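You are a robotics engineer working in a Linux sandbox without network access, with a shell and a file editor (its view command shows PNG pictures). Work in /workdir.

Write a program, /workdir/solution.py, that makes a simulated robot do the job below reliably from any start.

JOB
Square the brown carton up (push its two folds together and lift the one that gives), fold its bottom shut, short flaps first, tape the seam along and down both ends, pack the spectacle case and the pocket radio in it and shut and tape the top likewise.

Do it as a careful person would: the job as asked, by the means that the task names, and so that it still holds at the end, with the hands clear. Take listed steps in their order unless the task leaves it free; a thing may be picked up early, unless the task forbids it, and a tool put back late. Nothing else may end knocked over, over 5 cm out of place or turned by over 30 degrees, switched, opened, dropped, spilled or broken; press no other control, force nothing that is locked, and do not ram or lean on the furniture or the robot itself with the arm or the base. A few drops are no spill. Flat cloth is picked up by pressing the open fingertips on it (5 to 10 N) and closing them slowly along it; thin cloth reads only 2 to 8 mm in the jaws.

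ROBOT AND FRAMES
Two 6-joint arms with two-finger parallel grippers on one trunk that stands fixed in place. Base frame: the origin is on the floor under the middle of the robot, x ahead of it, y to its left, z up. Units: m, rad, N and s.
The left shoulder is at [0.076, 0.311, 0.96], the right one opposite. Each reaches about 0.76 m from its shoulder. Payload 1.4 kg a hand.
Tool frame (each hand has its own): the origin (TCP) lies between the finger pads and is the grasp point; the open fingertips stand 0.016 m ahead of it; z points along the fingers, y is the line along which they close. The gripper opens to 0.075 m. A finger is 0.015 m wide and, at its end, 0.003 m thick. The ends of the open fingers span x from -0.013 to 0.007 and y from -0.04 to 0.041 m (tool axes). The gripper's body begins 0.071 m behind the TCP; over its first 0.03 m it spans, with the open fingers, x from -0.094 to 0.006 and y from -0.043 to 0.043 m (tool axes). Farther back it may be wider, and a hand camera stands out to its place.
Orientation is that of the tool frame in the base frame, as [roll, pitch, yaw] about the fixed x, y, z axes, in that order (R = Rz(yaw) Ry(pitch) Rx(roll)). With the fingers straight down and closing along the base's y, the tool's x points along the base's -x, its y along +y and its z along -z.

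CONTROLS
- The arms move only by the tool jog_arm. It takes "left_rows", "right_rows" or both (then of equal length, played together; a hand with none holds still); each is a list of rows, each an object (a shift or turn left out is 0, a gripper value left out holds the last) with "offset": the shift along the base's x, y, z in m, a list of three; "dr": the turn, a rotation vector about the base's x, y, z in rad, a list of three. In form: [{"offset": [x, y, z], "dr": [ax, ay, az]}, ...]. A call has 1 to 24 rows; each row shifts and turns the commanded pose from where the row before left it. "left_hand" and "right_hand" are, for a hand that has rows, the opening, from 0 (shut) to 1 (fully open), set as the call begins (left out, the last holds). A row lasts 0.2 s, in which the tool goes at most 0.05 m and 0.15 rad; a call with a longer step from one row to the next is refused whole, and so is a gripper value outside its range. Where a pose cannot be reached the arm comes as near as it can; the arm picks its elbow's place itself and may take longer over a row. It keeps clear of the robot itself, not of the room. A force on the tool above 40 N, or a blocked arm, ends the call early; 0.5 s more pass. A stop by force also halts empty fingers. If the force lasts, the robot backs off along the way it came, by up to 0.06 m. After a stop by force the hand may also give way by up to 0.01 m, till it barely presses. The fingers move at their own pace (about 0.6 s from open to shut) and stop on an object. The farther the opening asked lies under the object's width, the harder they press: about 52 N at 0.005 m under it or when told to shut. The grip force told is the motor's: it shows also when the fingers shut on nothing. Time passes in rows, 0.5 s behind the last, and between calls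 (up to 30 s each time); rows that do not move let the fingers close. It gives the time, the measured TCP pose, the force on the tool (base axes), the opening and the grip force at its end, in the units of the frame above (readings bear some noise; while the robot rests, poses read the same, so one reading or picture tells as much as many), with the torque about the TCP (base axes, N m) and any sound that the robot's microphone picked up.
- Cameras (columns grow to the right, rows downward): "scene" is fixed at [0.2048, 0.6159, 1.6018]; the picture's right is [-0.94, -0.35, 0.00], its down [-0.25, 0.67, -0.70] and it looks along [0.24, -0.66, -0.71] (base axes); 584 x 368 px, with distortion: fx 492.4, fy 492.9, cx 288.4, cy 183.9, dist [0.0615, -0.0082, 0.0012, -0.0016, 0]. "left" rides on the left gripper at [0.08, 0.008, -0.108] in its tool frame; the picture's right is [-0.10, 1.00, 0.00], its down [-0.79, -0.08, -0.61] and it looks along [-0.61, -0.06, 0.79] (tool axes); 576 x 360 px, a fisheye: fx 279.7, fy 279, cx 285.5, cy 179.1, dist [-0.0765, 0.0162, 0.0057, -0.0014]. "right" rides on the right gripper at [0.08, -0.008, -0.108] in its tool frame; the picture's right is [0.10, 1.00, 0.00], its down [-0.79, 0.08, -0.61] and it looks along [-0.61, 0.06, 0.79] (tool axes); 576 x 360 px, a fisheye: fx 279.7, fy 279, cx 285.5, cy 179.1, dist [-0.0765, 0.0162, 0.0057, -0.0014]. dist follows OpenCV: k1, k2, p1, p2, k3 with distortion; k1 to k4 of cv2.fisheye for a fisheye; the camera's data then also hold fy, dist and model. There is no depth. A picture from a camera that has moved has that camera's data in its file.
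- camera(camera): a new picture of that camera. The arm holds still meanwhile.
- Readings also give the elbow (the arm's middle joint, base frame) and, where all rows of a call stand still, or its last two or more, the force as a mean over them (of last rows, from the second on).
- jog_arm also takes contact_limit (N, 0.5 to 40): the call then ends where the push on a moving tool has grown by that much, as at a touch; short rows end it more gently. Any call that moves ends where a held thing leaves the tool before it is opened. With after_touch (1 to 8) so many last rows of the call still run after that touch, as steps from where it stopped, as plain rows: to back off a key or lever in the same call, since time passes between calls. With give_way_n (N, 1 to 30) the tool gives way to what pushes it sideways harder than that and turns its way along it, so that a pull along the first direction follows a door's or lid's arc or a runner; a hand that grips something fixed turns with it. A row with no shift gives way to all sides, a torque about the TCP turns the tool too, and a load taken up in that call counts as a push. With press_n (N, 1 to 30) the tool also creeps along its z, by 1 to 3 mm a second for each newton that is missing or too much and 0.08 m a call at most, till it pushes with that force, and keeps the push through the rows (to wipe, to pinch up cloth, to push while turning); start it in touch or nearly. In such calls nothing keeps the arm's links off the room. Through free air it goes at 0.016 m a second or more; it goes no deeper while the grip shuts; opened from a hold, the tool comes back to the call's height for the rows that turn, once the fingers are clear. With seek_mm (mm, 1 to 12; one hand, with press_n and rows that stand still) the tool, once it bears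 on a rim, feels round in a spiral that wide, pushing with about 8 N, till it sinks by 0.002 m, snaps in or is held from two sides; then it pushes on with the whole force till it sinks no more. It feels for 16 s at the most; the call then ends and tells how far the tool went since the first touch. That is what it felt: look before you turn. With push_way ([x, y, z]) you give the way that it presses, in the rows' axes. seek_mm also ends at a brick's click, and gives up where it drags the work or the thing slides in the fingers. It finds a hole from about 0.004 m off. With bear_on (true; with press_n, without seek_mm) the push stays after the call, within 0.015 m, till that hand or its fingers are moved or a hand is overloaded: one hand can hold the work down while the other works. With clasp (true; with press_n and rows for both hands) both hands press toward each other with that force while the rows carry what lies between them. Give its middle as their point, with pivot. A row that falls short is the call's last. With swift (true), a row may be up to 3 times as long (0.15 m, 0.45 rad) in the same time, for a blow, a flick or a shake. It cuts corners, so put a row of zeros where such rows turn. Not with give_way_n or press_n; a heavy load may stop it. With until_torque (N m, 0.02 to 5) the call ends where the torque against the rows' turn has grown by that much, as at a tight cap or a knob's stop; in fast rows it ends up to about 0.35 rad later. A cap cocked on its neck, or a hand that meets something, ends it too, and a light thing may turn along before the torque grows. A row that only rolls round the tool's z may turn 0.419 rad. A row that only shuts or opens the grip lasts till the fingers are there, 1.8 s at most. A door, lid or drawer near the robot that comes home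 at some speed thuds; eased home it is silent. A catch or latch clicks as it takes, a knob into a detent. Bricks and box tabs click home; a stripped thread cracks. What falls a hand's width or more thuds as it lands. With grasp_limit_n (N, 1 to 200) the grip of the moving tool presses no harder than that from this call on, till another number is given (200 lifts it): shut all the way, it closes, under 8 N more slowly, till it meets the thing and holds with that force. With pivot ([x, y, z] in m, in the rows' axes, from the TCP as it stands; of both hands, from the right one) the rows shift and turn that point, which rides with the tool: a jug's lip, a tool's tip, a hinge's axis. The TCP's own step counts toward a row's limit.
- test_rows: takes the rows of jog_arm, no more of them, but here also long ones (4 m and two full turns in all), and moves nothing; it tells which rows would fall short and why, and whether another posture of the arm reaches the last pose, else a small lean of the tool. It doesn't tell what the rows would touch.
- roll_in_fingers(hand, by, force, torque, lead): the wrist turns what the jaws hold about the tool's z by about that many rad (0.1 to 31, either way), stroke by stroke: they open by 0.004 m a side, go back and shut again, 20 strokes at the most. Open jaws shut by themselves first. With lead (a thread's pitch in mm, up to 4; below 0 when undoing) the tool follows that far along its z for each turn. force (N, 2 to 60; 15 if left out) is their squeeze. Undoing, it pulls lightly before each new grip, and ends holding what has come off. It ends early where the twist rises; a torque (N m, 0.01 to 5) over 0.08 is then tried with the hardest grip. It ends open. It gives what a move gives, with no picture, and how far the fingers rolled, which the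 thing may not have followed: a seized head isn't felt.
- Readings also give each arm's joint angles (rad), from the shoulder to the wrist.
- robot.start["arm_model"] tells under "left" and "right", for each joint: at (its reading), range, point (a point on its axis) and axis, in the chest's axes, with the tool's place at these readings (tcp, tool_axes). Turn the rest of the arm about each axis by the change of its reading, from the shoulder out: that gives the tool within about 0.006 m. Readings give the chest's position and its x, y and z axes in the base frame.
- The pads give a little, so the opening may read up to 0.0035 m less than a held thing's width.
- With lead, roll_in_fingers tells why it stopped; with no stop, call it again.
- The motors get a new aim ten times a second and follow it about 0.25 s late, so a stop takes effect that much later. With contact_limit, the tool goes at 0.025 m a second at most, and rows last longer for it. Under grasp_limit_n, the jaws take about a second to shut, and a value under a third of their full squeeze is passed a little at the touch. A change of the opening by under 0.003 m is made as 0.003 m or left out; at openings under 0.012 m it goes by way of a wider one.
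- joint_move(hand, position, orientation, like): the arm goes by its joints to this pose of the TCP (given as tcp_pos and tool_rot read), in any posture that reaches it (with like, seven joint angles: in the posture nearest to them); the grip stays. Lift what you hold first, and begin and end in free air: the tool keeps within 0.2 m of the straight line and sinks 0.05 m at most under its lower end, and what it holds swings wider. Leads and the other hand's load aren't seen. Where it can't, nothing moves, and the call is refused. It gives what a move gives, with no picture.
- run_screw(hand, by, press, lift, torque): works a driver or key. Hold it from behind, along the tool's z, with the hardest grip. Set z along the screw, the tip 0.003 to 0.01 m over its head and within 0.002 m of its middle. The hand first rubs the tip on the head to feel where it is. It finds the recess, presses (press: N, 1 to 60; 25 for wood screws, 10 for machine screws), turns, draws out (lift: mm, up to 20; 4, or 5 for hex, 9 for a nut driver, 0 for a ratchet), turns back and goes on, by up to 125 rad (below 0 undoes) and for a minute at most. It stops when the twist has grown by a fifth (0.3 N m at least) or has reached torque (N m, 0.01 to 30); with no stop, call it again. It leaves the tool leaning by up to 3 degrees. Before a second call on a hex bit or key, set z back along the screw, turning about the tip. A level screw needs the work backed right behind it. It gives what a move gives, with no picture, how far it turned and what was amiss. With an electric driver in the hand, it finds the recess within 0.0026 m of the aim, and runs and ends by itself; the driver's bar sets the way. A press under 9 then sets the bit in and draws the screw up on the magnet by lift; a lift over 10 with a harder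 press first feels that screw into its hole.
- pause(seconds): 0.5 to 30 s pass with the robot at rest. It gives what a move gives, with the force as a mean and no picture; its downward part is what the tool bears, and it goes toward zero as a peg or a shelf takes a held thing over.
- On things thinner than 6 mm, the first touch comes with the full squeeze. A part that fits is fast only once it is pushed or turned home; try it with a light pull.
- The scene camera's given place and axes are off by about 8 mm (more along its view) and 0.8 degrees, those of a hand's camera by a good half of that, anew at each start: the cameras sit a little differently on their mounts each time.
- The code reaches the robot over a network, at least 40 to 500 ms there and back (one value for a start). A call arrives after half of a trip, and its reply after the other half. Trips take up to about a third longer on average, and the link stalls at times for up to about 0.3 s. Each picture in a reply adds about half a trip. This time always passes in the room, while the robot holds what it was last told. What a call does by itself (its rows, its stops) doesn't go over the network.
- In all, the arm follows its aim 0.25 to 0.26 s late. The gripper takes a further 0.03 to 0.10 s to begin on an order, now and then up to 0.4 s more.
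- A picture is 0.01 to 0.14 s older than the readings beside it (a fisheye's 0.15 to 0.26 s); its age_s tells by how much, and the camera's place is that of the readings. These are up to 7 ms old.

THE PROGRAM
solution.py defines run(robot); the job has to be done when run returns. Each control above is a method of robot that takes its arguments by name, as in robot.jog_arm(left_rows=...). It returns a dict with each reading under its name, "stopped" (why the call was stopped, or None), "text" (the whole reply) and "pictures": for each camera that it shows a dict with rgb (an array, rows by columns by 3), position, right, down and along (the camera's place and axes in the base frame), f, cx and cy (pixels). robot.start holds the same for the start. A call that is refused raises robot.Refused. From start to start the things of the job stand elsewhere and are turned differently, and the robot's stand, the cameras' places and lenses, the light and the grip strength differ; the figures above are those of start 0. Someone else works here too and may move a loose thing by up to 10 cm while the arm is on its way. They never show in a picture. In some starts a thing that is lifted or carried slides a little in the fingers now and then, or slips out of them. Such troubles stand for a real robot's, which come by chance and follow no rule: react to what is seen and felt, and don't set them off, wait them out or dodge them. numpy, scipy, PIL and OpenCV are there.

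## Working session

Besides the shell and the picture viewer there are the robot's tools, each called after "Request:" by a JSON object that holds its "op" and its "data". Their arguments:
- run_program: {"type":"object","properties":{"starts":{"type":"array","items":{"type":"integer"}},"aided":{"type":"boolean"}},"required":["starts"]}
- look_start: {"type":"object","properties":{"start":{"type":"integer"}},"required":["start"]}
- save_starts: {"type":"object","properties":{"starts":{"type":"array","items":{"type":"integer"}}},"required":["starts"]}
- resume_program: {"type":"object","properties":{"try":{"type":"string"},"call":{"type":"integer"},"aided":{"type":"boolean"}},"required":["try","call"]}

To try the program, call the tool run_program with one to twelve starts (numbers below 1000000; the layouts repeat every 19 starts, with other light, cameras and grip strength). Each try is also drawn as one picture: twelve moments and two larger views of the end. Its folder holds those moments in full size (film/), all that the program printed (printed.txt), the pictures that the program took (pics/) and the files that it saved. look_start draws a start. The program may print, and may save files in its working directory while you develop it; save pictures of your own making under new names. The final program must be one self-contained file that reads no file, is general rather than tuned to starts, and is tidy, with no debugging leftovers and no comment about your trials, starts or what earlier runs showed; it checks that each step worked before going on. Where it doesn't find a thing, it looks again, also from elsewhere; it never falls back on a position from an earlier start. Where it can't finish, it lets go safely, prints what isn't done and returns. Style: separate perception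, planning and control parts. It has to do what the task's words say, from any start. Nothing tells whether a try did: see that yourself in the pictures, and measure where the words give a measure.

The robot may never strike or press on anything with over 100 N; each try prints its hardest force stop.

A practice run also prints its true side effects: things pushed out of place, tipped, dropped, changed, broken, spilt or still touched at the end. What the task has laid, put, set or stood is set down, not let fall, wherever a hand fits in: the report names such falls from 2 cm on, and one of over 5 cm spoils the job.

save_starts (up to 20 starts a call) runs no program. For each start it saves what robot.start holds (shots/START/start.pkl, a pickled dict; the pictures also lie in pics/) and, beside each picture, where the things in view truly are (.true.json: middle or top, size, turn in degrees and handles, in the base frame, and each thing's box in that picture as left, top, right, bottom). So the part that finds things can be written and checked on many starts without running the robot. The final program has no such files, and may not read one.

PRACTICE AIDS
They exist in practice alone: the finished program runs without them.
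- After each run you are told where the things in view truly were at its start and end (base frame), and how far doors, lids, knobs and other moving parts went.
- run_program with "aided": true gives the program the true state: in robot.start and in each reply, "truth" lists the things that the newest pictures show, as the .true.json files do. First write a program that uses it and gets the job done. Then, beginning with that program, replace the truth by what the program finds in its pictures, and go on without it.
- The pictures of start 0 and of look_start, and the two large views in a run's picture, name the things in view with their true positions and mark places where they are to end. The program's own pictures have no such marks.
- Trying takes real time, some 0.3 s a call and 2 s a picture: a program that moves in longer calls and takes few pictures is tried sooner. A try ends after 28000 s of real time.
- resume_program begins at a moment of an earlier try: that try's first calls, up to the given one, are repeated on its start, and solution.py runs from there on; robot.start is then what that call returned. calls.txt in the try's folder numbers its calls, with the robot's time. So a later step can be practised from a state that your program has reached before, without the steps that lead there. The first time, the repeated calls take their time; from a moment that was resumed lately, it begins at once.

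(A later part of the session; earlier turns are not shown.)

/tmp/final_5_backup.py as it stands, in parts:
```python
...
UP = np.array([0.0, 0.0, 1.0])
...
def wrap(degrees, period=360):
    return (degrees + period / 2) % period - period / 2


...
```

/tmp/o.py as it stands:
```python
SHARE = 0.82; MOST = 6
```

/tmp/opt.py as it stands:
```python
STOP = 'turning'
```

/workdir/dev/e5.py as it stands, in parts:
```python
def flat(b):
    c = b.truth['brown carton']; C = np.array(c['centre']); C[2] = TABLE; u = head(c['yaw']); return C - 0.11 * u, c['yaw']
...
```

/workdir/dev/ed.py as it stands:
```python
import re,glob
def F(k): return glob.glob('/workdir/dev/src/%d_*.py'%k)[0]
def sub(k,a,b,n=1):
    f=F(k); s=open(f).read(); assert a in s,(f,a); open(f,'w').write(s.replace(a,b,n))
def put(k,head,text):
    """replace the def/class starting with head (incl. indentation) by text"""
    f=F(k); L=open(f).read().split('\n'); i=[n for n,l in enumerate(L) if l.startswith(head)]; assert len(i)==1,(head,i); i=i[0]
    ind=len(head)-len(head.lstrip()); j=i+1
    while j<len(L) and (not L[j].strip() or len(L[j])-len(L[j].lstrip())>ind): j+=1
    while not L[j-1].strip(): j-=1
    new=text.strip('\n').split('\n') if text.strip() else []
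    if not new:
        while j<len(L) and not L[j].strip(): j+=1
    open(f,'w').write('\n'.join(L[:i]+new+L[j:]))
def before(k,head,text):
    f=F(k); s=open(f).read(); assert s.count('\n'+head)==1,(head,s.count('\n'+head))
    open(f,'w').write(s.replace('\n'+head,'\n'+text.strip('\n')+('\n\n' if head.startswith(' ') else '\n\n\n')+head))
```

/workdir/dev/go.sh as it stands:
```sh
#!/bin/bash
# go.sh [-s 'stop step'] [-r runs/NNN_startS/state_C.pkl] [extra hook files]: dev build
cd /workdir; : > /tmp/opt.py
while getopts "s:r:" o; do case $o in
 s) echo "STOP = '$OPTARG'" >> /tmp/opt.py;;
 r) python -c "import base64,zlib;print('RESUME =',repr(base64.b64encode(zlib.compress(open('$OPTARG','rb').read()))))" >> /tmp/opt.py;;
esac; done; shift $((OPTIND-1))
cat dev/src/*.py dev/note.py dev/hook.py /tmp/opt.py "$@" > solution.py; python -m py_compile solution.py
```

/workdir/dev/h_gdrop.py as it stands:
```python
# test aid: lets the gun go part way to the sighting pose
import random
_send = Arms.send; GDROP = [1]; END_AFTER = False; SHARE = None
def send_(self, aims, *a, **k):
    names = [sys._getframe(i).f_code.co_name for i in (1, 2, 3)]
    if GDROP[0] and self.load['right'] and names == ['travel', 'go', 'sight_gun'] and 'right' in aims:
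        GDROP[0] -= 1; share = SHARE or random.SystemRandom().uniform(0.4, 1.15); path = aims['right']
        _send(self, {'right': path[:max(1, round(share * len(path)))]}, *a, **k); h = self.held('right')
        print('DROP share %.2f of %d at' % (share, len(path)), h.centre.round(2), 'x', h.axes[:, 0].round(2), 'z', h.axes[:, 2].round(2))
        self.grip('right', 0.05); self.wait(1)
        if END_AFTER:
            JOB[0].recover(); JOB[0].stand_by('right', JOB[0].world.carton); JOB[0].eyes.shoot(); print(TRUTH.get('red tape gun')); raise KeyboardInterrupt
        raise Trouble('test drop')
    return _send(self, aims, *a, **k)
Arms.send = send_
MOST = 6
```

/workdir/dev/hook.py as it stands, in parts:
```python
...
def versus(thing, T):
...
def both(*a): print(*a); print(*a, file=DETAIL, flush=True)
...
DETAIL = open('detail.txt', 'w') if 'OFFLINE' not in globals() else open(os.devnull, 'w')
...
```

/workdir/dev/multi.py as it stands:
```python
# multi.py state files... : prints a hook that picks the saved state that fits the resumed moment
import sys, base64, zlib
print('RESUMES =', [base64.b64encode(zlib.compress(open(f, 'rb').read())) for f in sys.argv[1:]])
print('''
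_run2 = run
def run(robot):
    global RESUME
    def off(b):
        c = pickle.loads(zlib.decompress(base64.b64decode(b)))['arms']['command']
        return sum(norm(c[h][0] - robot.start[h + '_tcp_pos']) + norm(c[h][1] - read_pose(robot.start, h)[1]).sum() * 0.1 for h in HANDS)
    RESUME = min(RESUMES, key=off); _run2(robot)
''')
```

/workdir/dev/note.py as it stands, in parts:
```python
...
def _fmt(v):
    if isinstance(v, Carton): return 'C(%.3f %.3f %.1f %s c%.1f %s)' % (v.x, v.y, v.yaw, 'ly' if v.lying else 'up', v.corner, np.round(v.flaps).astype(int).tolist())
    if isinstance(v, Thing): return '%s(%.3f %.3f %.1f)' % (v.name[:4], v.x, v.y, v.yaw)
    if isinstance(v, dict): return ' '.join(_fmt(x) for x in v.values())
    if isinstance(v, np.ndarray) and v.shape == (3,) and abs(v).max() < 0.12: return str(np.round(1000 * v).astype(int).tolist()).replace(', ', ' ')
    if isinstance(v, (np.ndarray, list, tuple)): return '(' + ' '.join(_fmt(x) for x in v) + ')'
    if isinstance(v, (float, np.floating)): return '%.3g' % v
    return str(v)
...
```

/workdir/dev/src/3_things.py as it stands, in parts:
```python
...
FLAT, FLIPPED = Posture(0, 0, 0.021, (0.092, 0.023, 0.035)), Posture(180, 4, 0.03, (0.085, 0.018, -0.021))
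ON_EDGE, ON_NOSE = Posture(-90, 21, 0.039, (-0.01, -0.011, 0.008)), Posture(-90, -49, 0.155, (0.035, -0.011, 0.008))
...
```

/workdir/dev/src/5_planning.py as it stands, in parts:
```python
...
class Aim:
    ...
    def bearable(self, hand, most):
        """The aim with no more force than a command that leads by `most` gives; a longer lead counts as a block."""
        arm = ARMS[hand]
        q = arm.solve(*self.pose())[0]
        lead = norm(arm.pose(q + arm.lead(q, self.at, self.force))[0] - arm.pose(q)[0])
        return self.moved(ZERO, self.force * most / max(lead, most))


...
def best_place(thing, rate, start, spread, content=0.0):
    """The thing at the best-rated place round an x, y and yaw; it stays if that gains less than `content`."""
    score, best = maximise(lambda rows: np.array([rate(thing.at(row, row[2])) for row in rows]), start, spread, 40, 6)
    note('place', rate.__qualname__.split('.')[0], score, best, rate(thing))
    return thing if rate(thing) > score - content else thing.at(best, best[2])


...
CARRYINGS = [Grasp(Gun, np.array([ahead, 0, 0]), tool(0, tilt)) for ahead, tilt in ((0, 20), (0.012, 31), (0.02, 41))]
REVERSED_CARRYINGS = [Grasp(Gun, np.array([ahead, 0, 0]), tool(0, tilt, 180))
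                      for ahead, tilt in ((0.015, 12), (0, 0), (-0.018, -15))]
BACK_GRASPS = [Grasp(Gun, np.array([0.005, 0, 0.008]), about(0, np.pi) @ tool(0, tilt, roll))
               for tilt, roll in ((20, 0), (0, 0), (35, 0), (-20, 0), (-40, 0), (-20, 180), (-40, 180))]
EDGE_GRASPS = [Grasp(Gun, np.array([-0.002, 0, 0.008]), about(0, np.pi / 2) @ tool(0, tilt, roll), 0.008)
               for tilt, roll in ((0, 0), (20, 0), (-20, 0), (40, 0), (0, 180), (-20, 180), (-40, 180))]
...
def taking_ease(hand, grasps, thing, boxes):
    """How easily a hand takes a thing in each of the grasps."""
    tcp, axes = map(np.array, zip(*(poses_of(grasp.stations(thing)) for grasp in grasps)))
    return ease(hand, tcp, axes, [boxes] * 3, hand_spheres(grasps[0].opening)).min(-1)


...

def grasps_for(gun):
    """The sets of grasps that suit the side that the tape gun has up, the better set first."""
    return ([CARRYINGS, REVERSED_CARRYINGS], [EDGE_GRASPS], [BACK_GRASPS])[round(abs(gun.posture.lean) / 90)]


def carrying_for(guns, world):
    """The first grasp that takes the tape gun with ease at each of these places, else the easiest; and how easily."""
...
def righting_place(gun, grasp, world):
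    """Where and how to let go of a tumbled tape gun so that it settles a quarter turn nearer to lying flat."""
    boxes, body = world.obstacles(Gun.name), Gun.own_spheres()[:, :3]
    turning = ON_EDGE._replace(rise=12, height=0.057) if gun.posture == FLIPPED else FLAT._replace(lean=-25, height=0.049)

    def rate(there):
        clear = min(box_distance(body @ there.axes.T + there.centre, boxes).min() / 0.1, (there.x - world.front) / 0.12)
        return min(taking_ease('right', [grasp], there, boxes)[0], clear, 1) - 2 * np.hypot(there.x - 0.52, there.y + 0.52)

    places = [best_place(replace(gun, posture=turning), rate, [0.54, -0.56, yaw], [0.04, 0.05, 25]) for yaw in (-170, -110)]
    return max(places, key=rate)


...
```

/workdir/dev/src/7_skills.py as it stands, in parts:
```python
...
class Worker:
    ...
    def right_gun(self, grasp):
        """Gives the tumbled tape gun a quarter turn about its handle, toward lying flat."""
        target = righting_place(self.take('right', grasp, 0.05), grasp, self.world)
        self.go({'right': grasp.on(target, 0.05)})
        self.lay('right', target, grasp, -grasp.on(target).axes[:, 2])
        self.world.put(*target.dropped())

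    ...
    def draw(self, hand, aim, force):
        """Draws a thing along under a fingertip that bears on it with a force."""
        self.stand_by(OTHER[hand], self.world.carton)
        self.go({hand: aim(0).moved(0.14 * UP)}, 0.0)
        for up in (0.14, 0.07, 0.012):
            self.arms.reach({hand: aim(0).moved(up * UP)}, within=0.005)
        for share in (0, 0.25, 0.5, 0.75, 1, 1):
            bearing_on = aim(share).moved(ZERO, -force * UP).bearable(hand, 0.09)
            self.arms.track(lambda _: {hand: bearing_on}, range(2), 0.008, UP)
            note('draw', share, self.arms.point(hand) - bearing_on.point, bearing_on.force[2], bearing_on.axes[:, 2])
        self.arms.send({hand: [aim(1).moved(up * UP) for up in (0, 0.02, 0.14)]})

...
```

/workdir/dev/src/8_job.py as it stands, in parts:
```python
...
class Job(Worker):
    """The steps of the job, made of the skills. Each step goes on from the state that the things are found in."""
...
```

```bash
cd /workdir/dev; cat > /tmp/e.py <<'E'
from ed import *
put(5, 'def grasps_for', '''
def grasps_for(gun):
    """The sets of grasps that may suit the side that the tape gun has up, the best set first."""
    on_edge = [CARRYINGS, REVERSED_CARRYINGS, EDGE_GRASPS, BACK_GRASPS]
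    return (on_edge[:2], on_edge, on_edge[3:])[round(abs(gun.posture.lean) / 90)]
''')
sub(5, '''    """Where and how to let go of a tumbled tape gun so that it settles a quarter turn nearer to lying flat."""
''', '''    """Where and how to let go of a tumbled tape gun so that it settles as near to flat as a grasp will allow."""
''')
sub(5, '''    turning = ON_EDGE._replace(rise=12, height=0.057) if gun.posture == FLIPPED else FLAT._replace(lean=-25, height=0.049)
''', '''    posture = FLAT._replace(lean=-25, height=0.049) if grasp in EDGE_GRASPS else FLAT
    gun = replace(gun, posture=ON_EDGE._replace(rise=12, height=0.057) if grasp in BACK_GRASPS else posture)
''')
sub(5, '''    places = [best_place(replace(gun, posture=turning), rate, [0.54, -0.56, yaw], [0.04, 0.05, 25]) for yaw in (-170, -110)]
    return max(places, key=rate)
''', '''    return max((best_place(gun, rate, [0.52, -0.55, yaw], [0.04, 0.05, 25]) for yaw in (-170, -110, 40)), key=rate)
''')
sub(7, "-force * UP).bearable(hand, 0.09)", "-force * UP).bearable(hand, 0.07)")
sub(7, '"""Gives the tumbled tape gun a quarter turn about its handle, toward lying flat."""', '"""Takes the tumbled tape gun in a grasp, and lays it down a quarter turn nearer to flat."""')
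E
PYTHONPATH=. python /tmp/e.py; cd ..; dev/go.sh -s turning /tmp/multi.py dev/h_gdrop.py /tmp/o.py; grep -n "bearable(hand, 0.0[0-9]*)" dev/src_final5/7_skills.py; sed -n '/def draw_to_berth/,/^$/p' dev/src_final5/7_skills.py
```

```text
130:            return {hand: Aim(points[hand], axes[hand](share), -force * UP).bearable(hand, 0.055) for hand in HANDS}
250:                              tip_toward(axes[hand](share), -side * along)).bearable(hand, 0.088)
    def draw_to_berth(self, item):
        """Draws an item that lies in the carton to its berth under a fingertip."""
        hand, aim = drawing_for(item, self.world.carton, self.world.surroundings(item.name))
        self.stand_by(OTHER[hand], self.world.carton)
        self.go({hand: aim(0).moved(0.14 * UP)}, 0.0)
        for up in (0.14, 0.07, 0.012):
            self.arms.reach({hand: aim(0).moved(up * UP)}, within=0.005)
        for share in (0, 0.25, 0.5, 0.75, 1, 1):
            self.arms.track(lambda _: {hand: aim(share).moved(ZERO, -4 * UP)}, range(2), 0.008, UP)
        self.arms.send({hand: [aim(1).moved(up * UP) for up in (0, 0.02, 0.14)]})
        self.world.put(item, *item.fallen())
```

Request:
{"op": "resume_program", "data": {"try": "140_start1065", "call": 258, "aided": true}}

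```text
start 1065: the program ran to its end; ended at 860 s after 176 calls; force stops 0; side effects: found tray was pushed out of place; picture: runs/155_start1065/film.png
truly, at the start (base frame, m): brown carton middle [0.514, -0.186, 0.737], turned -93.0 degrees; spectacle case middle [0.569, 0.103, 0.757], turned -68.0 degrees; brown carton inside top [0.475, -0.184, 0.813], turned -93.0 degrees; pocket radio middle [0.597, 0.026, 0.77], turned 18.0 degrees; brown carton back bottom flap middle [0.423, -0.331, 0.746], turned to 0.0 degrees (shut 90.0, open 0.0); brown carton front bottom flap middle [0.431, -0.181, 0.737], turned to 0.0 degrees (shut 90.0, open 0.0); brown carton left bottom flap middle [0.436, -0.146, 0.743], turned to 0.0 degrees (shut 90.0, open 0.0); brown carton back wall middle [0.506, -0.335, 0.746], turned to 178.0 degrees (shut 90.0, open 0.0); brown carton left wall middle [0.516, -0.151, 0.743], turned to 2.0 degrees (shut 90.0, open 0.0); brown carton back top flap middle [0.59, -0.34, 0.746], turned to 0.0 degrees (shut 90.0, open 0.0); brown carton front top flap middle [0.598, -0.19, 0.737], turned to 0.0 degrees (shut 90.0, open 0.0); brown carton left top flap middle [0.596, -0.155, 0.743], turned to 0.0 degrees (shut 90.0, open 0.0)
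truly, at the end (base frame, m): brown carton middle [0.436, -0.166, 0.856], turned -31.0 degrees; spectacle case middle [0.577, 0.205, 0.757], turned -83.0 degrees; brown carton inside top [0.475, -0.1, 0.896], turned -31.0 degrees; pocket radio middle [0.583, 0.123, 0.77], turned 2.0 degrees; brown carton left bottom flap middle [0.413, -0.065, 0.895], turned to 95.3 degrees (shut 90.0, open 0.0); brown carton front bottom flap middle [0.455, -0.133, 0.902], turned to 90.4 degrees (shut 90.0, open 0.0); brown carton left wall middle [0.381, -0.044, 0.856], turned to 87.5 degrees (shut 90.0, open 0.0); brown carton back bottom flap middle [0.5, -0.07, 0.902], turned to 90.3 degrees (shut 90.0, open 0.0); brown carton right bottom flap middle [0.542, -0.138, 0.894], turned to 96.0 degrees (shut 90.0, open 0.0); brown carton back wall middle [0.52, -0.037, 0.856], turned to 92.5 degrees (shut 90.0, open 0.0); brown carton right wall middle [0.574, -0.158, 0.856], turned to 87.5 degrees (shut 90.0, open 0.0); brown carton left top flap middle [0.382, -0.045, 0.777], turned to 1.3 degrees (shut 90.0, open 0.0); brown carton front top flap middle [0.436, -0.166, 0.773], turned to 0.4 degrees (shut 90.0, open 0.0); brown carton back top flap middle [0.52, -0.037, 0.773], turned to -0.2 degrees (shut 90.0, open 0.0); lost property tray middle [0.582, 0.165, 0.742], turned -85.0 degrees
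truly, parts that move: brown carton back bottom flap turns from 90 (shut) to 0 (open) degrees: 0 at the start, 0 to 90.3 on the way, 90.3 at the end; brown carton front bottom flap turns from 90 (shut) to 0 (open) degrees: 0 at the start, 0 to 90.5 on the way, 90.4 at the end; brown carton left bottom flap turns from 90 (shut) to 0 (open) degrees: 0 at the start, 0 to 95.3 on the way, 95.3 at the end; brown carton back wall turns from 90 (shut) to 0 (open) degrees: 178 at the start, 92.5 to 178 on the way, 92.5 at the end; brown carton left wall turns from 90 (shut) to 0 (open) degrees: 2 at the start, 2 to 87.5 on the way, 87.5 at the end; brown carton back top flap turns from 90 (shut) to 0 (open) degrees: 0 at the start, -0.2 to 0.6 on the way, -0.2 at the end; brown carton front top flap turns from 90 (shut) to 0 (open) degrees: 0 at the start, 0 to 0.7 on the way, 0.4 at the end; brown carton left top flap turns from 90 (shut) to 0 (open) degrees: 0 at the start, 0 to 1.3 on the way, 1.3 at the end
#258 taping the b DROP share 0.82 of 37 at [ 0.67 -0.35  1.17] x [-0.16  0.25 -0.96] z [-0.93 -0.37  0.06]
  #273 heard thud
#274 TROUBLE ['seal', 'tape', 'sight_gun', 'go', 'travel', 'send_']
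Trouble: test drop.
gun tape(0.632 -0.359 77.6) 0.55
gun tape(0.503 -0.521 -103.6) 0.55
  #344 STOP stopped in row 4 (right hand): the held thing left the tool; the commanded pose is now the measured one []
#344 TROUBLE ['seal', 'take', 'send_', 'follow_', 'jog', 'move']
Trouble: stopped in row 4 (right hand): the held thing left the tool; the commanded pose is now the measured one.
load 0.742 [-5 -2 4] (0.93 -1.42 1.05)
taped TTTTTTTTTTT
#434 turning the  end #434 t=858 cpu=29
```

```bash
cd /workdir; grep -v "^roll\|lead" runs/155_start1065/detail.txt | cut -c1-170 | sed -n 1,45p
```

```text
STEP taping the bottom
#258 t=510 taping the bottom
place taping_place 0.647 (0.479 -0.104 -36) 0.637
  #264 look ok 0.66/5.5 0.66/5.5 tape(0.461 -0.596 39.7) ERR 14 -0 z0.764 y0.7 t0 
gap 0.022
  #273 heard thud
#274 TROUBLE ['seal', 'tape', 'sight_gun', 'go', 'travel', 'send_']
  #281 look ok 0.71/4.9 0.71/4.9 C(0.477 -0.100 -35.3 up c87.4 [95, 85, 52, 50]) ERR 9 0 z0.856 y-0.3 t90 c=87 b:95/96/53/52 t:1/-0/-/1
  #285 look ok 0.00/13.8,0.00/8.1,0.00/9.2,0.72/6.2 0.26/8.8,0.38/10.8,0.40/7.6,0.77/6.2 tape(0.633 -0.360 77.6) ERR 10 32 z0.822 y-1.4 t90 
  #289 look ok 0.72/6.3 0.72/6.3,0.26/8.8,0.40/11.0,0.39/8.9 tape(0.632 -0.359 77.6) ERR 9 33 z0.822 y-1.4 t90 
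  #294 look ok 0.60/5.5 0.60/5.5,0.00/8.3,0.00/9.5,0.00/7.6 tape(0.631 -0.361 77.6) ERR 9 31 z0.822 y-1.4 t90 
gap 0.0217
place righting_place 0.93 (0.485 -0.519 -106) -1.79
place righting_place 0.968 (0.504 -0.519 -103) -1.79
place righting_place 0.956 (0.498 -0.516 52.1) -1.79
  #311 look ok 0.80/5.5,0.33/5.9,0.21/7.4,0.00/7.3 tape(0.503 -0.521 -103.6) ERR 5 -7 z0.764 y-0.6 t0 
  #317 look ok 0.76/5.8 0.76/5.8 tape(0.504 -0.520 -104.1) ERR 6 -6 z0.764 y-1.1 t0 
gap 0.0217
place parking_place 0.688 (0.499 -0.519 49.5) 0.884
  #333 look ok 0.77/5.8 0.77/5.8 tape(0.504 -0.523 -104.6) ERR 5 -8 z0.764 y-0.6 t0 
place taping_place 0.647 (0.479 -0.104 -36) 0.526
  #339 look ok 0.82/5.6 tape(0.502 -0.521 -104.5) ERR 4 -6 z0.764 y-0.5 t0 
gap 0.0217
  #344 STOP stopped in row 4 (right hand): the held thing left the tool; the commanded pose is now the measured one []
#344 TROUBLE ['seal', 'take', 'send_', 'follow_', 'jog', 'move']
  #352 look ok 0.78/4.9 0.78/4.9 C(0.475 -0.099 -35.3 up c87.0 [94, 87, 52, 50]) ERR 7 1 z0.856 y-0.3 t90 c=87 b:95/96/53/52 t:1/-0/0/1
  #356 look ok 0.80/5.6,0.49/6.0,0.24/6.2,0.00/7.7 tape(0.498 -0.507 -108.6) ERR 5 -4 z0.764 y-0.6 t0 
place taping_place 0.643 (0.48 -0.101 -35.8) 0.419
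  #361 look ok 0.85/5.6 tape(0.496 -0.507 -108.5) ERR 3 -4 z0.764 y-0.5 t0 
gap 0.0217
  #377 look ok 0.85/4.9 C(0.475 -0.100 -35.0 up c88.3 [94, 87, 51, 50]) ERR 7 -0 z0.856 y0.1 t90 c=87 b:95/96/53/52 t:1/-0/0/1
pressing [-3 0 0]
steadying 0.53 (-0.022 0.0304 -57.4 59.9 73.1)
  #434 look ok 0.94/4.4 C(0.487 -0.102 -30.6 up c88.3 [90, 90, 83, 87]) ERR 9 -1 z0.856 y-0.0 t90 c=88 b:95/96/90/90 t:1/-0/0/-0
STEP turning the carton over
#434 t=858 turning the carton over
```

View /workdir/runs/155_start1065/film.png

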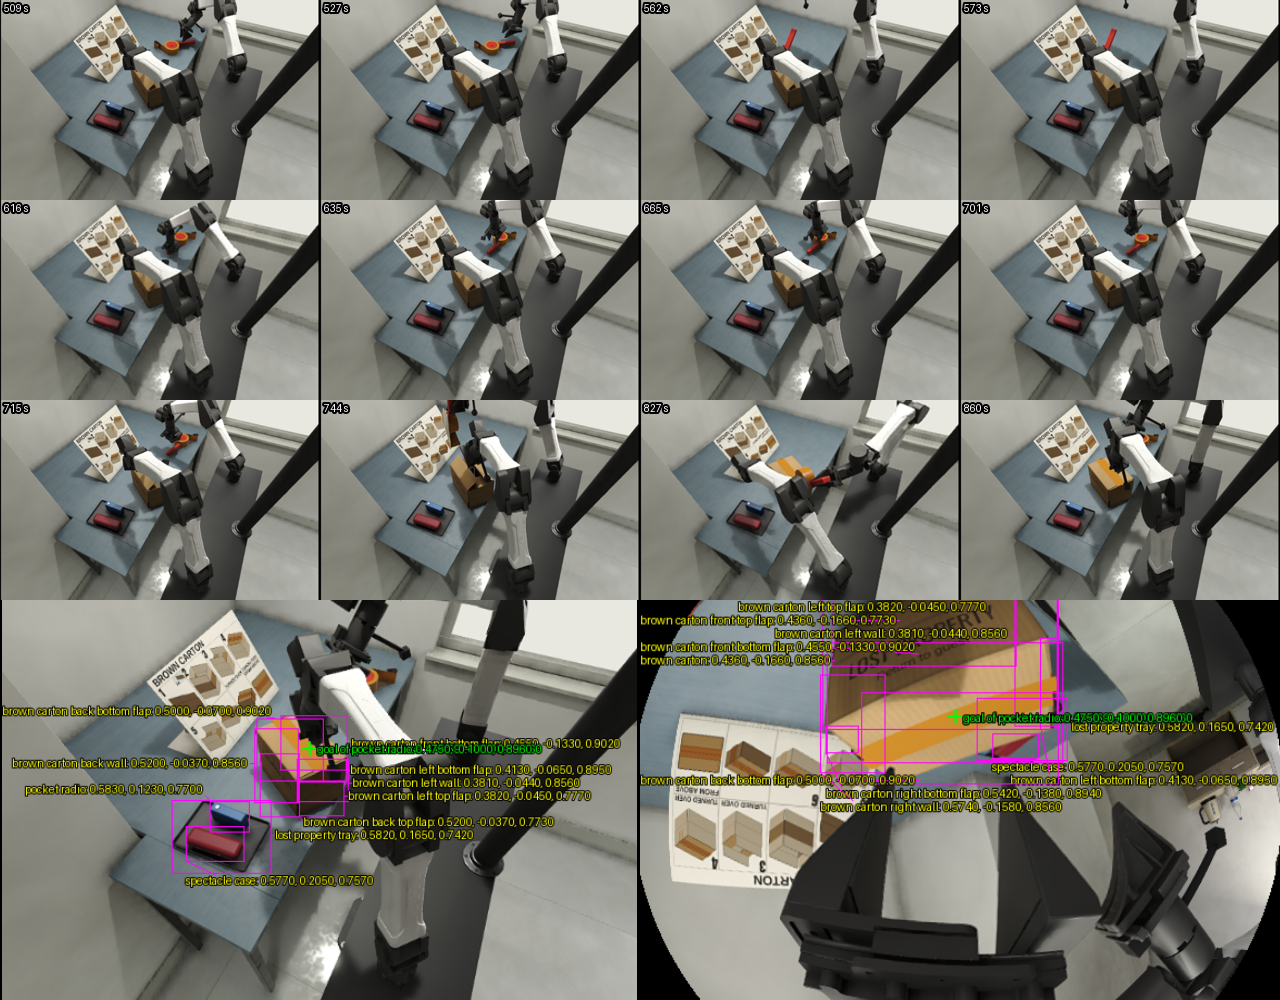

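```bash
cd /workdir/dev; cat > /tmp/e.py <<'E'
from ed import *
sub(5, '''        return min(taking_ease('right', [grasp], there, boxes)[0], clear, 1) - 2 * np.hypot(there.x - 0.52, there.y + 0.52)
''', '''        away = 2 * np.hypot(there.x - 0.52, there.y + 0.52) + 0.001 * abs(wrap(there.yaw - 45))
        return min(taking_ease('right', [grasp], there, boxes)[0], clear, 1) - away
''')
E
PYTHONPATH=. python /tmp/e.py; cd ..; cat > /tmp/o.py <<'E'
SHARE = random.SystemRandom().uniform(0.68, 1.1); MOST = 5
_steps = Job.steps
def steps_(self):
    s = _steps(self); return s[:7] + s[-3:]
Job.steps = steps_
_n2 = note
def note(tag, *a):
    if tag == 'gun': both('gun', a[0].posture[:2], _fmt(a[0]), a[1], versus(a[0], TRUTH))
    elif tag == 'draw': print(tag, *map(_fmt, a), file=DETAIL, flush=True)
    else: _n2(tag, *a)
E
sed -n 88,135p dev/hook.py | cut -c1-250; cat dev/note.py; df -h /workdir | tail -1
```

```text
SEEN = []; _note = note
def note(tag, *a):
    if tag == 'locate': SEEN.append(','.join('%.2f/%.1f' % (s.agreement, 1000 * s.doubt) for s in a[1]))
    elif tag == 'TROUBLE':
        both('#%d TROUBLE' % CALL[0], [f.name for f in traceback.extract_tb(a[0].__traceback__)[1:] if f.name not in ('<lambda>', 'follow', 'send', 'sweep', 'track')]); TROUBLES.append(1)
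        if len(TROUBLES) >= MOST: raise KeyboardInterrupt
    elif tag in QUIET: print(tag, *map(_fmt, a), file=DETAIL, flush=True)
    else: _note(tag, *a)
    if tag == 'STEP':
        j = JOB[0]; print('#%d t=%.0f' % (CALL[0], j.arms.reading['time']), a[0], file=DETAIL)
        pickle.dump(dict(call=CALL[0], step=a[0], job=freeze({k: v for k, v in vars(j).items() if k not in ('arms', 'eyes')}), tints=j.eyes.tints,
                         arms=freeze({k: v for k, v in vars(j.arms).items() if k not in ('robot', 'reading')})), open('state_%d.pkl' % CALL[0], 'wb'))
        print('#%d %s' % (CALL[0], a[0][:12]), end=' ')
        if STOP and a[0].startswith(STOP): raise KeyboardInterrupt
QUIET |= {'drag', 'rim', 'place', 'slide', 'upend', 'clasp', 'crease', 'fold', 'roll', 'attitude', 'survey', 'STEP', 'steadying', 'packing for', 'look', 'gap', 'pressing', 'strokes', 'upending', 'creasing', 'peek', 'squaring place', 'folding place', 
DETAIL = open('detail.txt', 'w') if 'OFFLINE' not in globals() else open(os.devnull, 'w')
_init, _steps, _run = Job.__init__, Job.steps, run
def init_(self, robot):
    _init(self, robot); JOB[0] = self
    if RESUME:
        S = pickle.loads(zlib.decompress(base64.b64decode(RESUME))); CALL[0] = S['call']
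        vars(self).update(thaw(S['job'])); vars(self.arms).update(thaw(S['arms'])); self.eyes = Eyes(self.arms, self.world); self.eyes.tints = S['tints']; self.first = S['step']
        for n in self.world.things: self.world.otherwise.setdefault(n, ())
def steps_(self):
    L = _steps(self); first = vars(self).pop('first', None)
    return L[[s[0] for s in L].index(first):] if first else L
Job.__init__, Job.steps = init_, steps_
def run(robot):
    t = time.process_time()
    try: _run(robot)
    except KeyboardInterrupt: pass
    except Exception as e: print('#%d FAIL' % CALL[0], repr(e), [f.name + ':%d' % f.lineno for f in traceback.extract_tb(e.__traceback__)[2:]])
    print('end #%d t=%.0f cpu=%.0f' % (CALL[0], JOB[0].arms.reading['time'], time.process_time() - t))
_follow = Arms.follow
def follow_(self, paths, step, **o):
    try: return _follow(self, paths, step, **o)
    finally:
        for h, p in paths.items():
            d = norm(p[-1][0] - read_pose(self.reading, h)[0])
            if d > 0.07: print('  #%d lead' % CALL[0], h, '%.3f' % d, [f.name for f in traceback.extract_stack()[-6:-2]], np.round(self.bias[h], 2), file=DETAIL)
Arms.follow = follow_


QUIET = set()
def _fmt(v):
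    if isinstance(v, Carton): return 'C(%.3f %.3f %.1f %s c%.1f %s)' % (v.x, v.y, v.yaw, 'ly' if v.lying else 'up', v.corner, np.round(v.flaps).astype(int).tolist())
    if isinstance(v, Thing): return '%s(%.3f %.3f %.1f)' % (v.name[:4], v.x, v.y, v.yaw)
    if isinstance(v, dict): return ' '.join(_fmt(x) for x in v.values())
    if isinstance(v, np.ndarray) and v.shape == (3,) and abs(v).max() < 0.12: return str(np.round(1000 * v).astype(int).tolist()).replace(', ', ' ')
    if isinstance(v, (np.ndarray, list, tuple)): return '(' + ' '.join(_fmt(x) for x in v) + ')'
    if isinstance(v, (float, np.floating)): return '%.3g' % v
    return str(v)
def note(tag, *a):
    if tag not in QUIET: print(tag, *map(_fmt, a), flush=True)
/dev/vda        252G  5.2G   77G   7% /
```

```bash
cd /workdir; sed -i 's/\b_steps\b/_stp/g; s/\bsteps_\b/stp_/g' /tmp/o.py; dev/go.sh dev/h_gdrop.py /tmp/o.py; cat /tmp/o.py
```

```text
SHARE = random.SystemRandom().uniform(0.68, 1.1); MOST = 5
_stp = Job.steps
def stp_(self):
    s = _stp(self); return s[:7] + s[-3:]
Job.steps = stp_
_n2 = note
def note(tag, *a):
    if tag == 'gun': both('gun', a[0].posture[:2], _fmt(a[0]), a[1], versus(a[0], TRUTH))
    elif tag == 'draw': print(tag, *map(_fmt, a), file=DETAIL, flush=True)
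    else: _n2(tag, *a)
```

Request:
{"op": "run_program", "data": {"starts": [1,3,5,7,9,11,13,16], "aided": true}}

```text
start 1: the program ran to its end; ended at 571 s after 373 calls; force stops 0; side effects: found tray was pushed out of place; tape gun is still touched; picture: runs/156_start1/film.png
truly, at the start (base frame, m): brown carton middle [0.514, -0.186, 0.737], turned -93.0 degrees; spectacle case middle [0.569, 0.103, 0.757], turned -68.0 degrees; brown carton inside top [0.475, -0.184, 0.813], turned -93.0 degrees; pocket radio middle [0.597, 0.026, 0.77], turned 18.0 degrees; brown carton back bottom flap middle [0.423, -0.331, 0.746], turned to 0.0 degrees (shut 90.0, open 0.0); brown carton front bottom flap middle [0.431, -0.181, 0.737], turned to 0.0 degrees (shut 90.0, open 0.0); brown carton left bottom flap middle [0.436, -0.146, 0.743], turned to 0.0 degrees (shut 90.0, open 0.0); brown carton back wall middle [0.506, -0.335, 0.746], turned to 178.0 degrees (shut 90.0, open 0.0); brown carton left wall middle [0.516, -0.151, 0.743], turned to 2.0 degrees (shut 90.0, open 0.0); brown carton back top flap middle [0.59, -0.34, 0.746], turned to 0.0 degrees (shut 90.0, open 0.0); brown carton front top flap middle [0.598, -0.19, 0.737], turned to 0.0 degrees (shut 90.0, open 0.0); brown carton left top flap middle [0.596, -0.155, 0.743], turned to 0.0 degrees (shut 90.0, open 0.0)
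truly, at the end (base frame, m): brown carton middle [0.42, -0.16, 0.856], turned -36.0 degrees; spectacle case middle [0.572, 0.205, 0.757], turned -78.0 degrees; pocket radio middle [0.586, 0.124, 0.77], turned 8.0 degrees; red tape gun middle [0.654, -0.419, 0.784], turned 63.0 degrees; brown carton left wall middle [0.377, -0.034, 0.856], turned to 87.4 degrees (shut 90.0, open 0.0); brown carton left bottom flap middle [0.407, -0.058, 0.894], turned to 96.7 degrees (shut 90.0, open 0.0); brown carton back bottom flap middle [0.498, -0.064, 0.926], turned to 51.8 degrees (shut 90.0, open 0.0); brown carton right top flap middle [0.558, -0.166, 0.777], turned to -0.1 degrees (shut 90.0, open 0.0); brown carton right wall middle [0.558, -0.166, 0.856], turned to 87.4 degrees (shut 90.0, open 0.0); carton leaflet middle [0.853, -0.241, 0.868], turned -86.0 degrees; brown carton back wall middle [0.515, -0.04, 0.856], turned to 92.6 degrees (shut 90.0, open 0.0); brown carton left top flap middle [0.378, -0.035, 0.777], turned to 1.3 degrees (shut 90.0, open 0.0); brown carton front bottom flap middle [0.437, -0.136, 0.926], turned to 51.0 degrees (shut 90.0, open 0.0); brown carton right bottom flap middle [0.528, -0.143, 0.894], turned to 97.1 degrees (shut 90.0, open 0.0); brown carton front top flap middle [0.42, -0.16, 0.773], turned to 1.5 degrees (shut 90.0, open 0.0); lost property tray middle [0.582, 0.167, 0.742], turned -80.0 degrees
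truly, parts that move: brown carton back bottom flap turns from 90 (shut) to 0 (open) degrees: 0 at the start, -8.6 to 90 on the way, 51.8 at the end; brown carton front bottom flap turns from 90 (shut) to 0 (open) degrees: 0 at the start, -1.8 to 89 on the way, 51 at the end; brown carton left bottom flap turns from 90 (shut) to 0 (open) degrees: 0 at the start, 0 to 160 on the way, 96.7 at the end; brown carton back wall turns from 90 (shut) to 0 (open) degrees: 178 at the start, 45 to 178 on the way, 92.6 at the end; brown carton left wall turns from 90 (shut) to 0 (open) degrees: 2 at the start, 2 to 135 on the way, 87.4 at the end; brown carton back top flap turns from 90 (shut) to 0 (open) degrees: 0 at the start, -1 to 3.3 on the way, -0.2 at the end; brown carton front top flap turns from 90 (shut) to 0 (open) degrees: 0 at the start, -2 to 4.1 on the way, 1.5 at the end; brown carton left top flap turns from 90 (shut) to 0 (open) degrees: 0 at the start, 0 to 2.1 on the way, 1.3 at the end
#0 finding the    #6 survey True cart ERR 2 -4 z0.742 y-0.0 t0 c=2 tape ERR 1 -4 z0.764 y0.9 t0  pock ERR 5 -3 z0.770 y-0.5 t0  spec ERR 3 -2 z0.757 y0.2 t0  tray ERR 5 3 z0.742 y1.2 t0 
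#6 making room #36 squaring the #93 standing it  #116 folding the  #230 laying the t gun (0, 0) tape(0.522 -0.681 32.0) 0.28 
#258 taping the b DROP share 0.86 of 42 at [ 0.65 -0.29  1.1 ] x [-0.22  0.04 -0.97] z [-0.78 -0.61  0.15]
  #272 heard thud
#273 TROUBLE ['seal', 'tape', 'sight_gun', 'go', 'travel', 'send_']
Trouble: test drop.
gun (-90, 21) tape(0.739 -0.518 109.3) -0.48 ERR -8 -9 z0.784 y-1.7 t90 
gun (-90, 21) tape(0.622 -0.495 61.7) 0.19 ERR -10 -2 z0.784 y-0.3 t90 
#313 TROUBLE ['seal', 'retrieve_gun', 'park_gun', 'move_gun', 'gun_in_reach', 'right_gun', 'take', 'pick_up']
Trouble: the tape gun is not in the fingers as it should be.
gun (-90, 21) tape(0.619 -0.494 59.7) 0.23 ERR -12 -2 z0.784 y-1.3 t90 
#333 TROUBLE ['seal', 'retrieve_gun', 'park_gun', 'move_gun', 'gun_in_reach', 'right_gun', 'take', 'pick_up']
Trouble: the tape gun is not in the fingers as it should be.
gun (-90, 21) tape(0.621 -0.495 60.0) 0.22 ERR -11 -2 z0.784 y-2.0 t90 
#353 TROUBLE ['seal', 'retrieve_gun', 'park_gun', 'move_gun', 'gun_in_reach', 'right_gun', 'take', 'pick_up']
Trouble: the tape gun is not in the fingers as it should be.
gun (-90, 21) tape(0.622 -0.494 59.7) 0.23 ERR -11 -1 z0.784 y-1.3 t90 
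#373 TROUBLE ['seal', 'retrieve_gun', 'park_gun', 'move_gun', 'gun_in_reach', 'right_gun', 'take', 'pick_up']
end #373 t=571 cpu=79

start 3: the program ran to its end; ended at 929 s after 568 calls; force stops 0; side effects: none; picture: runs/156_start3/film.png
truly, at the start (base frame, m): brown carton middle [0.481, -0.267, 0.737], turned -79.0 degrees; spectacle case middle [0.421, 0.017, 0.757], turned -173.0 degrees; brown carton inside top [0.442, -0.275, 0.813], turned -79.0 degrees; pocket radio middle [0.339, 0.009, 0.77], turned -87.0 degrees; brown carton left bottom flap middle [0.395, -0.248, 0.743], turned to 0.0 degrees (shut 90.0, open 0.0); brown carton front bottom flap middle [0.399, -0.284, 0.737], turned to 0.0 degrees (shut 90.0, open 0.0); brown carton left wall middle [0.474, -0.233, 0.743], turned to 2.0 degrees (shut 90.0, open 0.0); brown carton back bottom flap middle [0.428, -0.43, 0.746], turned to 0.0 degrees (shut 90.0, open 0.0); brown carton back wall middle [0.51, -0.414, 0.746], turned to 178.0 degrees (shut 90.0, open 0.0); brown carton left top flap middle [0.552, -0.217, 0.743], turned to 0.0 degrees (shut 90.0, open 0.0); brown carton front top flap middle [0.563, -0.25, 0.737], turned to 0.0 degrees (shut 90.0, open 0.0); brown carton back top flap middle [0.593, -0.397, 0.746], turned to 0.0 degrees (shut 90.0, open 0.0); lost property tray middle [0.381, 0.013, 0.742], turned -175.0 degrees; carton leaflet middle [0.714, -0.231, 0.868], turned -84.0 degrees
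truly, at the end (base frame, m): brown carton middle [0.423, -0.236, 0.856], turned -70.0 degrees; spectacle case middle [0.44, 0.023, 0.757], turned -173.0 degrees; brown carton inside top [0.495, -0.21, 0.896], turned -70.0 degrees; pocket radio middle [0.358, 0.016, 0.77], turned -87.0 degrees; brown carton front bottom flap middle [0.459, -0.223, 0.902], turned to 90.4 degrees (shut 90.0, open 0.0); brown carton left bottom flap middle [0.47, -0.144, 0.894], turned to 95.9 degrees (shut 90.0, open 0.0); brown carton right bottom flap middle [0.523, -0.282, 0.894], turned to 96.5 degrees (shut 90.0, open 0.0); brown carton front top flap middle [0.423, -0.236, 0.773], turned to 0.5 degrees (shut 90.0, open 0.0); brown carton back bottom flap middle [0.534, -0.203, 0.902], turned to 90.2 degrees (shut 90.0, open 0.0); brown carton right wall middle [0.534, -0.318, 0.856], turned to 87.4 degrees (shut 90.0, open 0.0); brown carton left wall middle [0.458, -0.107, 0.856], turned to 87.4 degrees (shut 90.0, open 0.0); brown carton back wall middle [0.57, -0.19, 0.856], turned to 92.6 degrees (shut 90.0, open 0.0); brown carton left top flap middle [0.459, -0.108, 0.777], turned to 1.2 degrees (shut 90.0, open 0.0); brown carton back top flap middle [0.57, -0.19, 0.773], turned to -0.0 degrees (shut 90.0, open 0.0); lost property tray middle [0.401, 0.019, 0.742], turned -175.0 degrees
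truly, parts that move: brown carton left bottom flap turns from 90 (shut) to 0 (open) degrees: 0 at the start, 0 to 159 on the way, 95.9 at the end; brown carton front bottom flap turns from 90 (shut) to 0 (open) degrees: 0 at the start, -2.1 to 90.5 on the way, 90.4 at the end; brown carton left wall turns from 90 (shut) to 0 (open) degrees: 2 at the start, 2 to 135 on the way, 87.4 at the end; brown carton back bottom flap turns from 90 (shut) to 0 (open) degrees: 0 at the start, -10 to 90.3 on the way, 90.2 at the end; brown carton back wall turns from 90 (shut) to 0 (open) degrees: 178 at the start, 45 to 178 on the way, 92.6 at the end; brown carton left top flap turns from 90 (shut) to 0 (open) degrees: 0 at the start, 0 to 3.3 on the way, 1.2 at the end; brown carton front top flap turns from 90 (shut) to 0 (open) degrees: 0 at the start, -1.4 to 3.3 on the way, 0.5 at the end; brown carton back top flap turns from 90 (shut) to 0 (open) degrees: 0 at the start, -1 to 0.5 on the way, -0 at the end
#0 finding the    #6 survey True cart ERR 3 -2 z0.742 y0.1 t0 c=2 tape ERR 1 -3 z0.764 y0.7 t0  pock ERR 5 1 z0.770 y0.5 t0  spec ERR 5 0 z0.757 y-0.5 t0  tray ERR 11 8 z0.742 y-0.2 t0 
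#6 making room #37 squaring the #97 standing it  #121 folding the  #235 laying the t gun (0, 0) tape(0.408 -0.681 -6.9) 0.55 
#261 taping the b DROP share 0.80 of 38 at [ 0.64 -0.31  1.11] x [-0.25  0.12 -0.96] z [-0.83 -0.54  0.15]
  #275 heard thud
#276 TROUBLE ['seal', 'tape', 'sight_gun', 'go', 'travel', 'send_']
Trouble: test drop.
gun (180, 4) tape(0.491 -0.444 100.5) 0.55 ERR -35 -9 z0.762 y-0.5 t176 
  #313 look NO 0.00/6.0,0.12/11.2,0.50/5.5,0.00/9.7 0.00/34.8,0.41/10.0,0.16/13.1,0.00/40.1 tape(0.520 -0.520 -196.6) ERR -5 -72 z0.785 y-28.6 t90 
gun (180, 4) tape(0.497 -0.631 -179.0) 0.55 ERR -1 -36 z0.762 y-2.0 t176 
  #342 look NO 0.00/6.0,0.00/6.3,0.00/5.5,0.00/6.4 0.00/14.8,0.00/9.9,0.00/7.0,0.00/9.3 tape(0.521 -0.520 -218.8) ERR -5 -12 z0.784 y-4.8 t90 
gun (-90, 21) tape(0.522 -0.520 -214.2) 0.55 ERR -3 -12 z0.784 y-0.2 t90 
  #368 look NO 0.33/5.9,0.21/8.7,0.18/7.7,0.00/9.7 0.39/6.0,0.08/23.3,0.20/7.8,0.00/20.4 tape(0.521 -0.519 -198.4) ERR 21 -64 z0.778 y-22.4 t14 
gun (0, 0) tape(0.509 -0.503 -193.9) 0.55 ERR -0 -5 z0.764 y0.1 t0 
load 0.779 [-8 4 5] (0.401 -1.01 -1.34)
taped TTTTTTTTTTT
#493 putting the  gun (0, 0) tape(0.473 -0.511 64.2) 0.55 ERR -0 -1 z0.764 y0.2 t0 
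#517 putting the  #566 taking the h The carton is packed and taped.
end #568 t=929 cpu=104

start 5: the program ran to its end; ended at 766 s after 466 calls; force stops 0; side effects: none; picture: runs/156_start5/film.png
truly, at the start (base frame, m): brown carton middle [0.502, 0.021, 0.737], turned -77.0 degrees; spectacle case middle [0.554, 0.228, 0.757], turned 80.0 degrees; brown carton inside top [0.464, 0.012, 0.813], turned -77.0 degrees; pocket radio middle [0.571, 0.308, 0.77], turned 166.0 degrees; red tape gun middle [0.549, -0.502, 0.764], turned 0.0 degrees; brown carton right bottom flap middle [0.466, -0.178, 0.739], turned to -0.0 degrees (shut 90.0, open 0.0); brown carton back bottom flap middle [0.454, -0.144, 0.746], turned to 0.0 degrees (shut 90.0, open 0.0); brown carton right wall middle [0.544, -0.16, 0.739], turned to 2.0 degrees (shut 90.0, open 0.0); brown carton back wall middle [0.536, -0.126, 0.746], turned to 178.0 degrees (shut 90.0, open 0.0)
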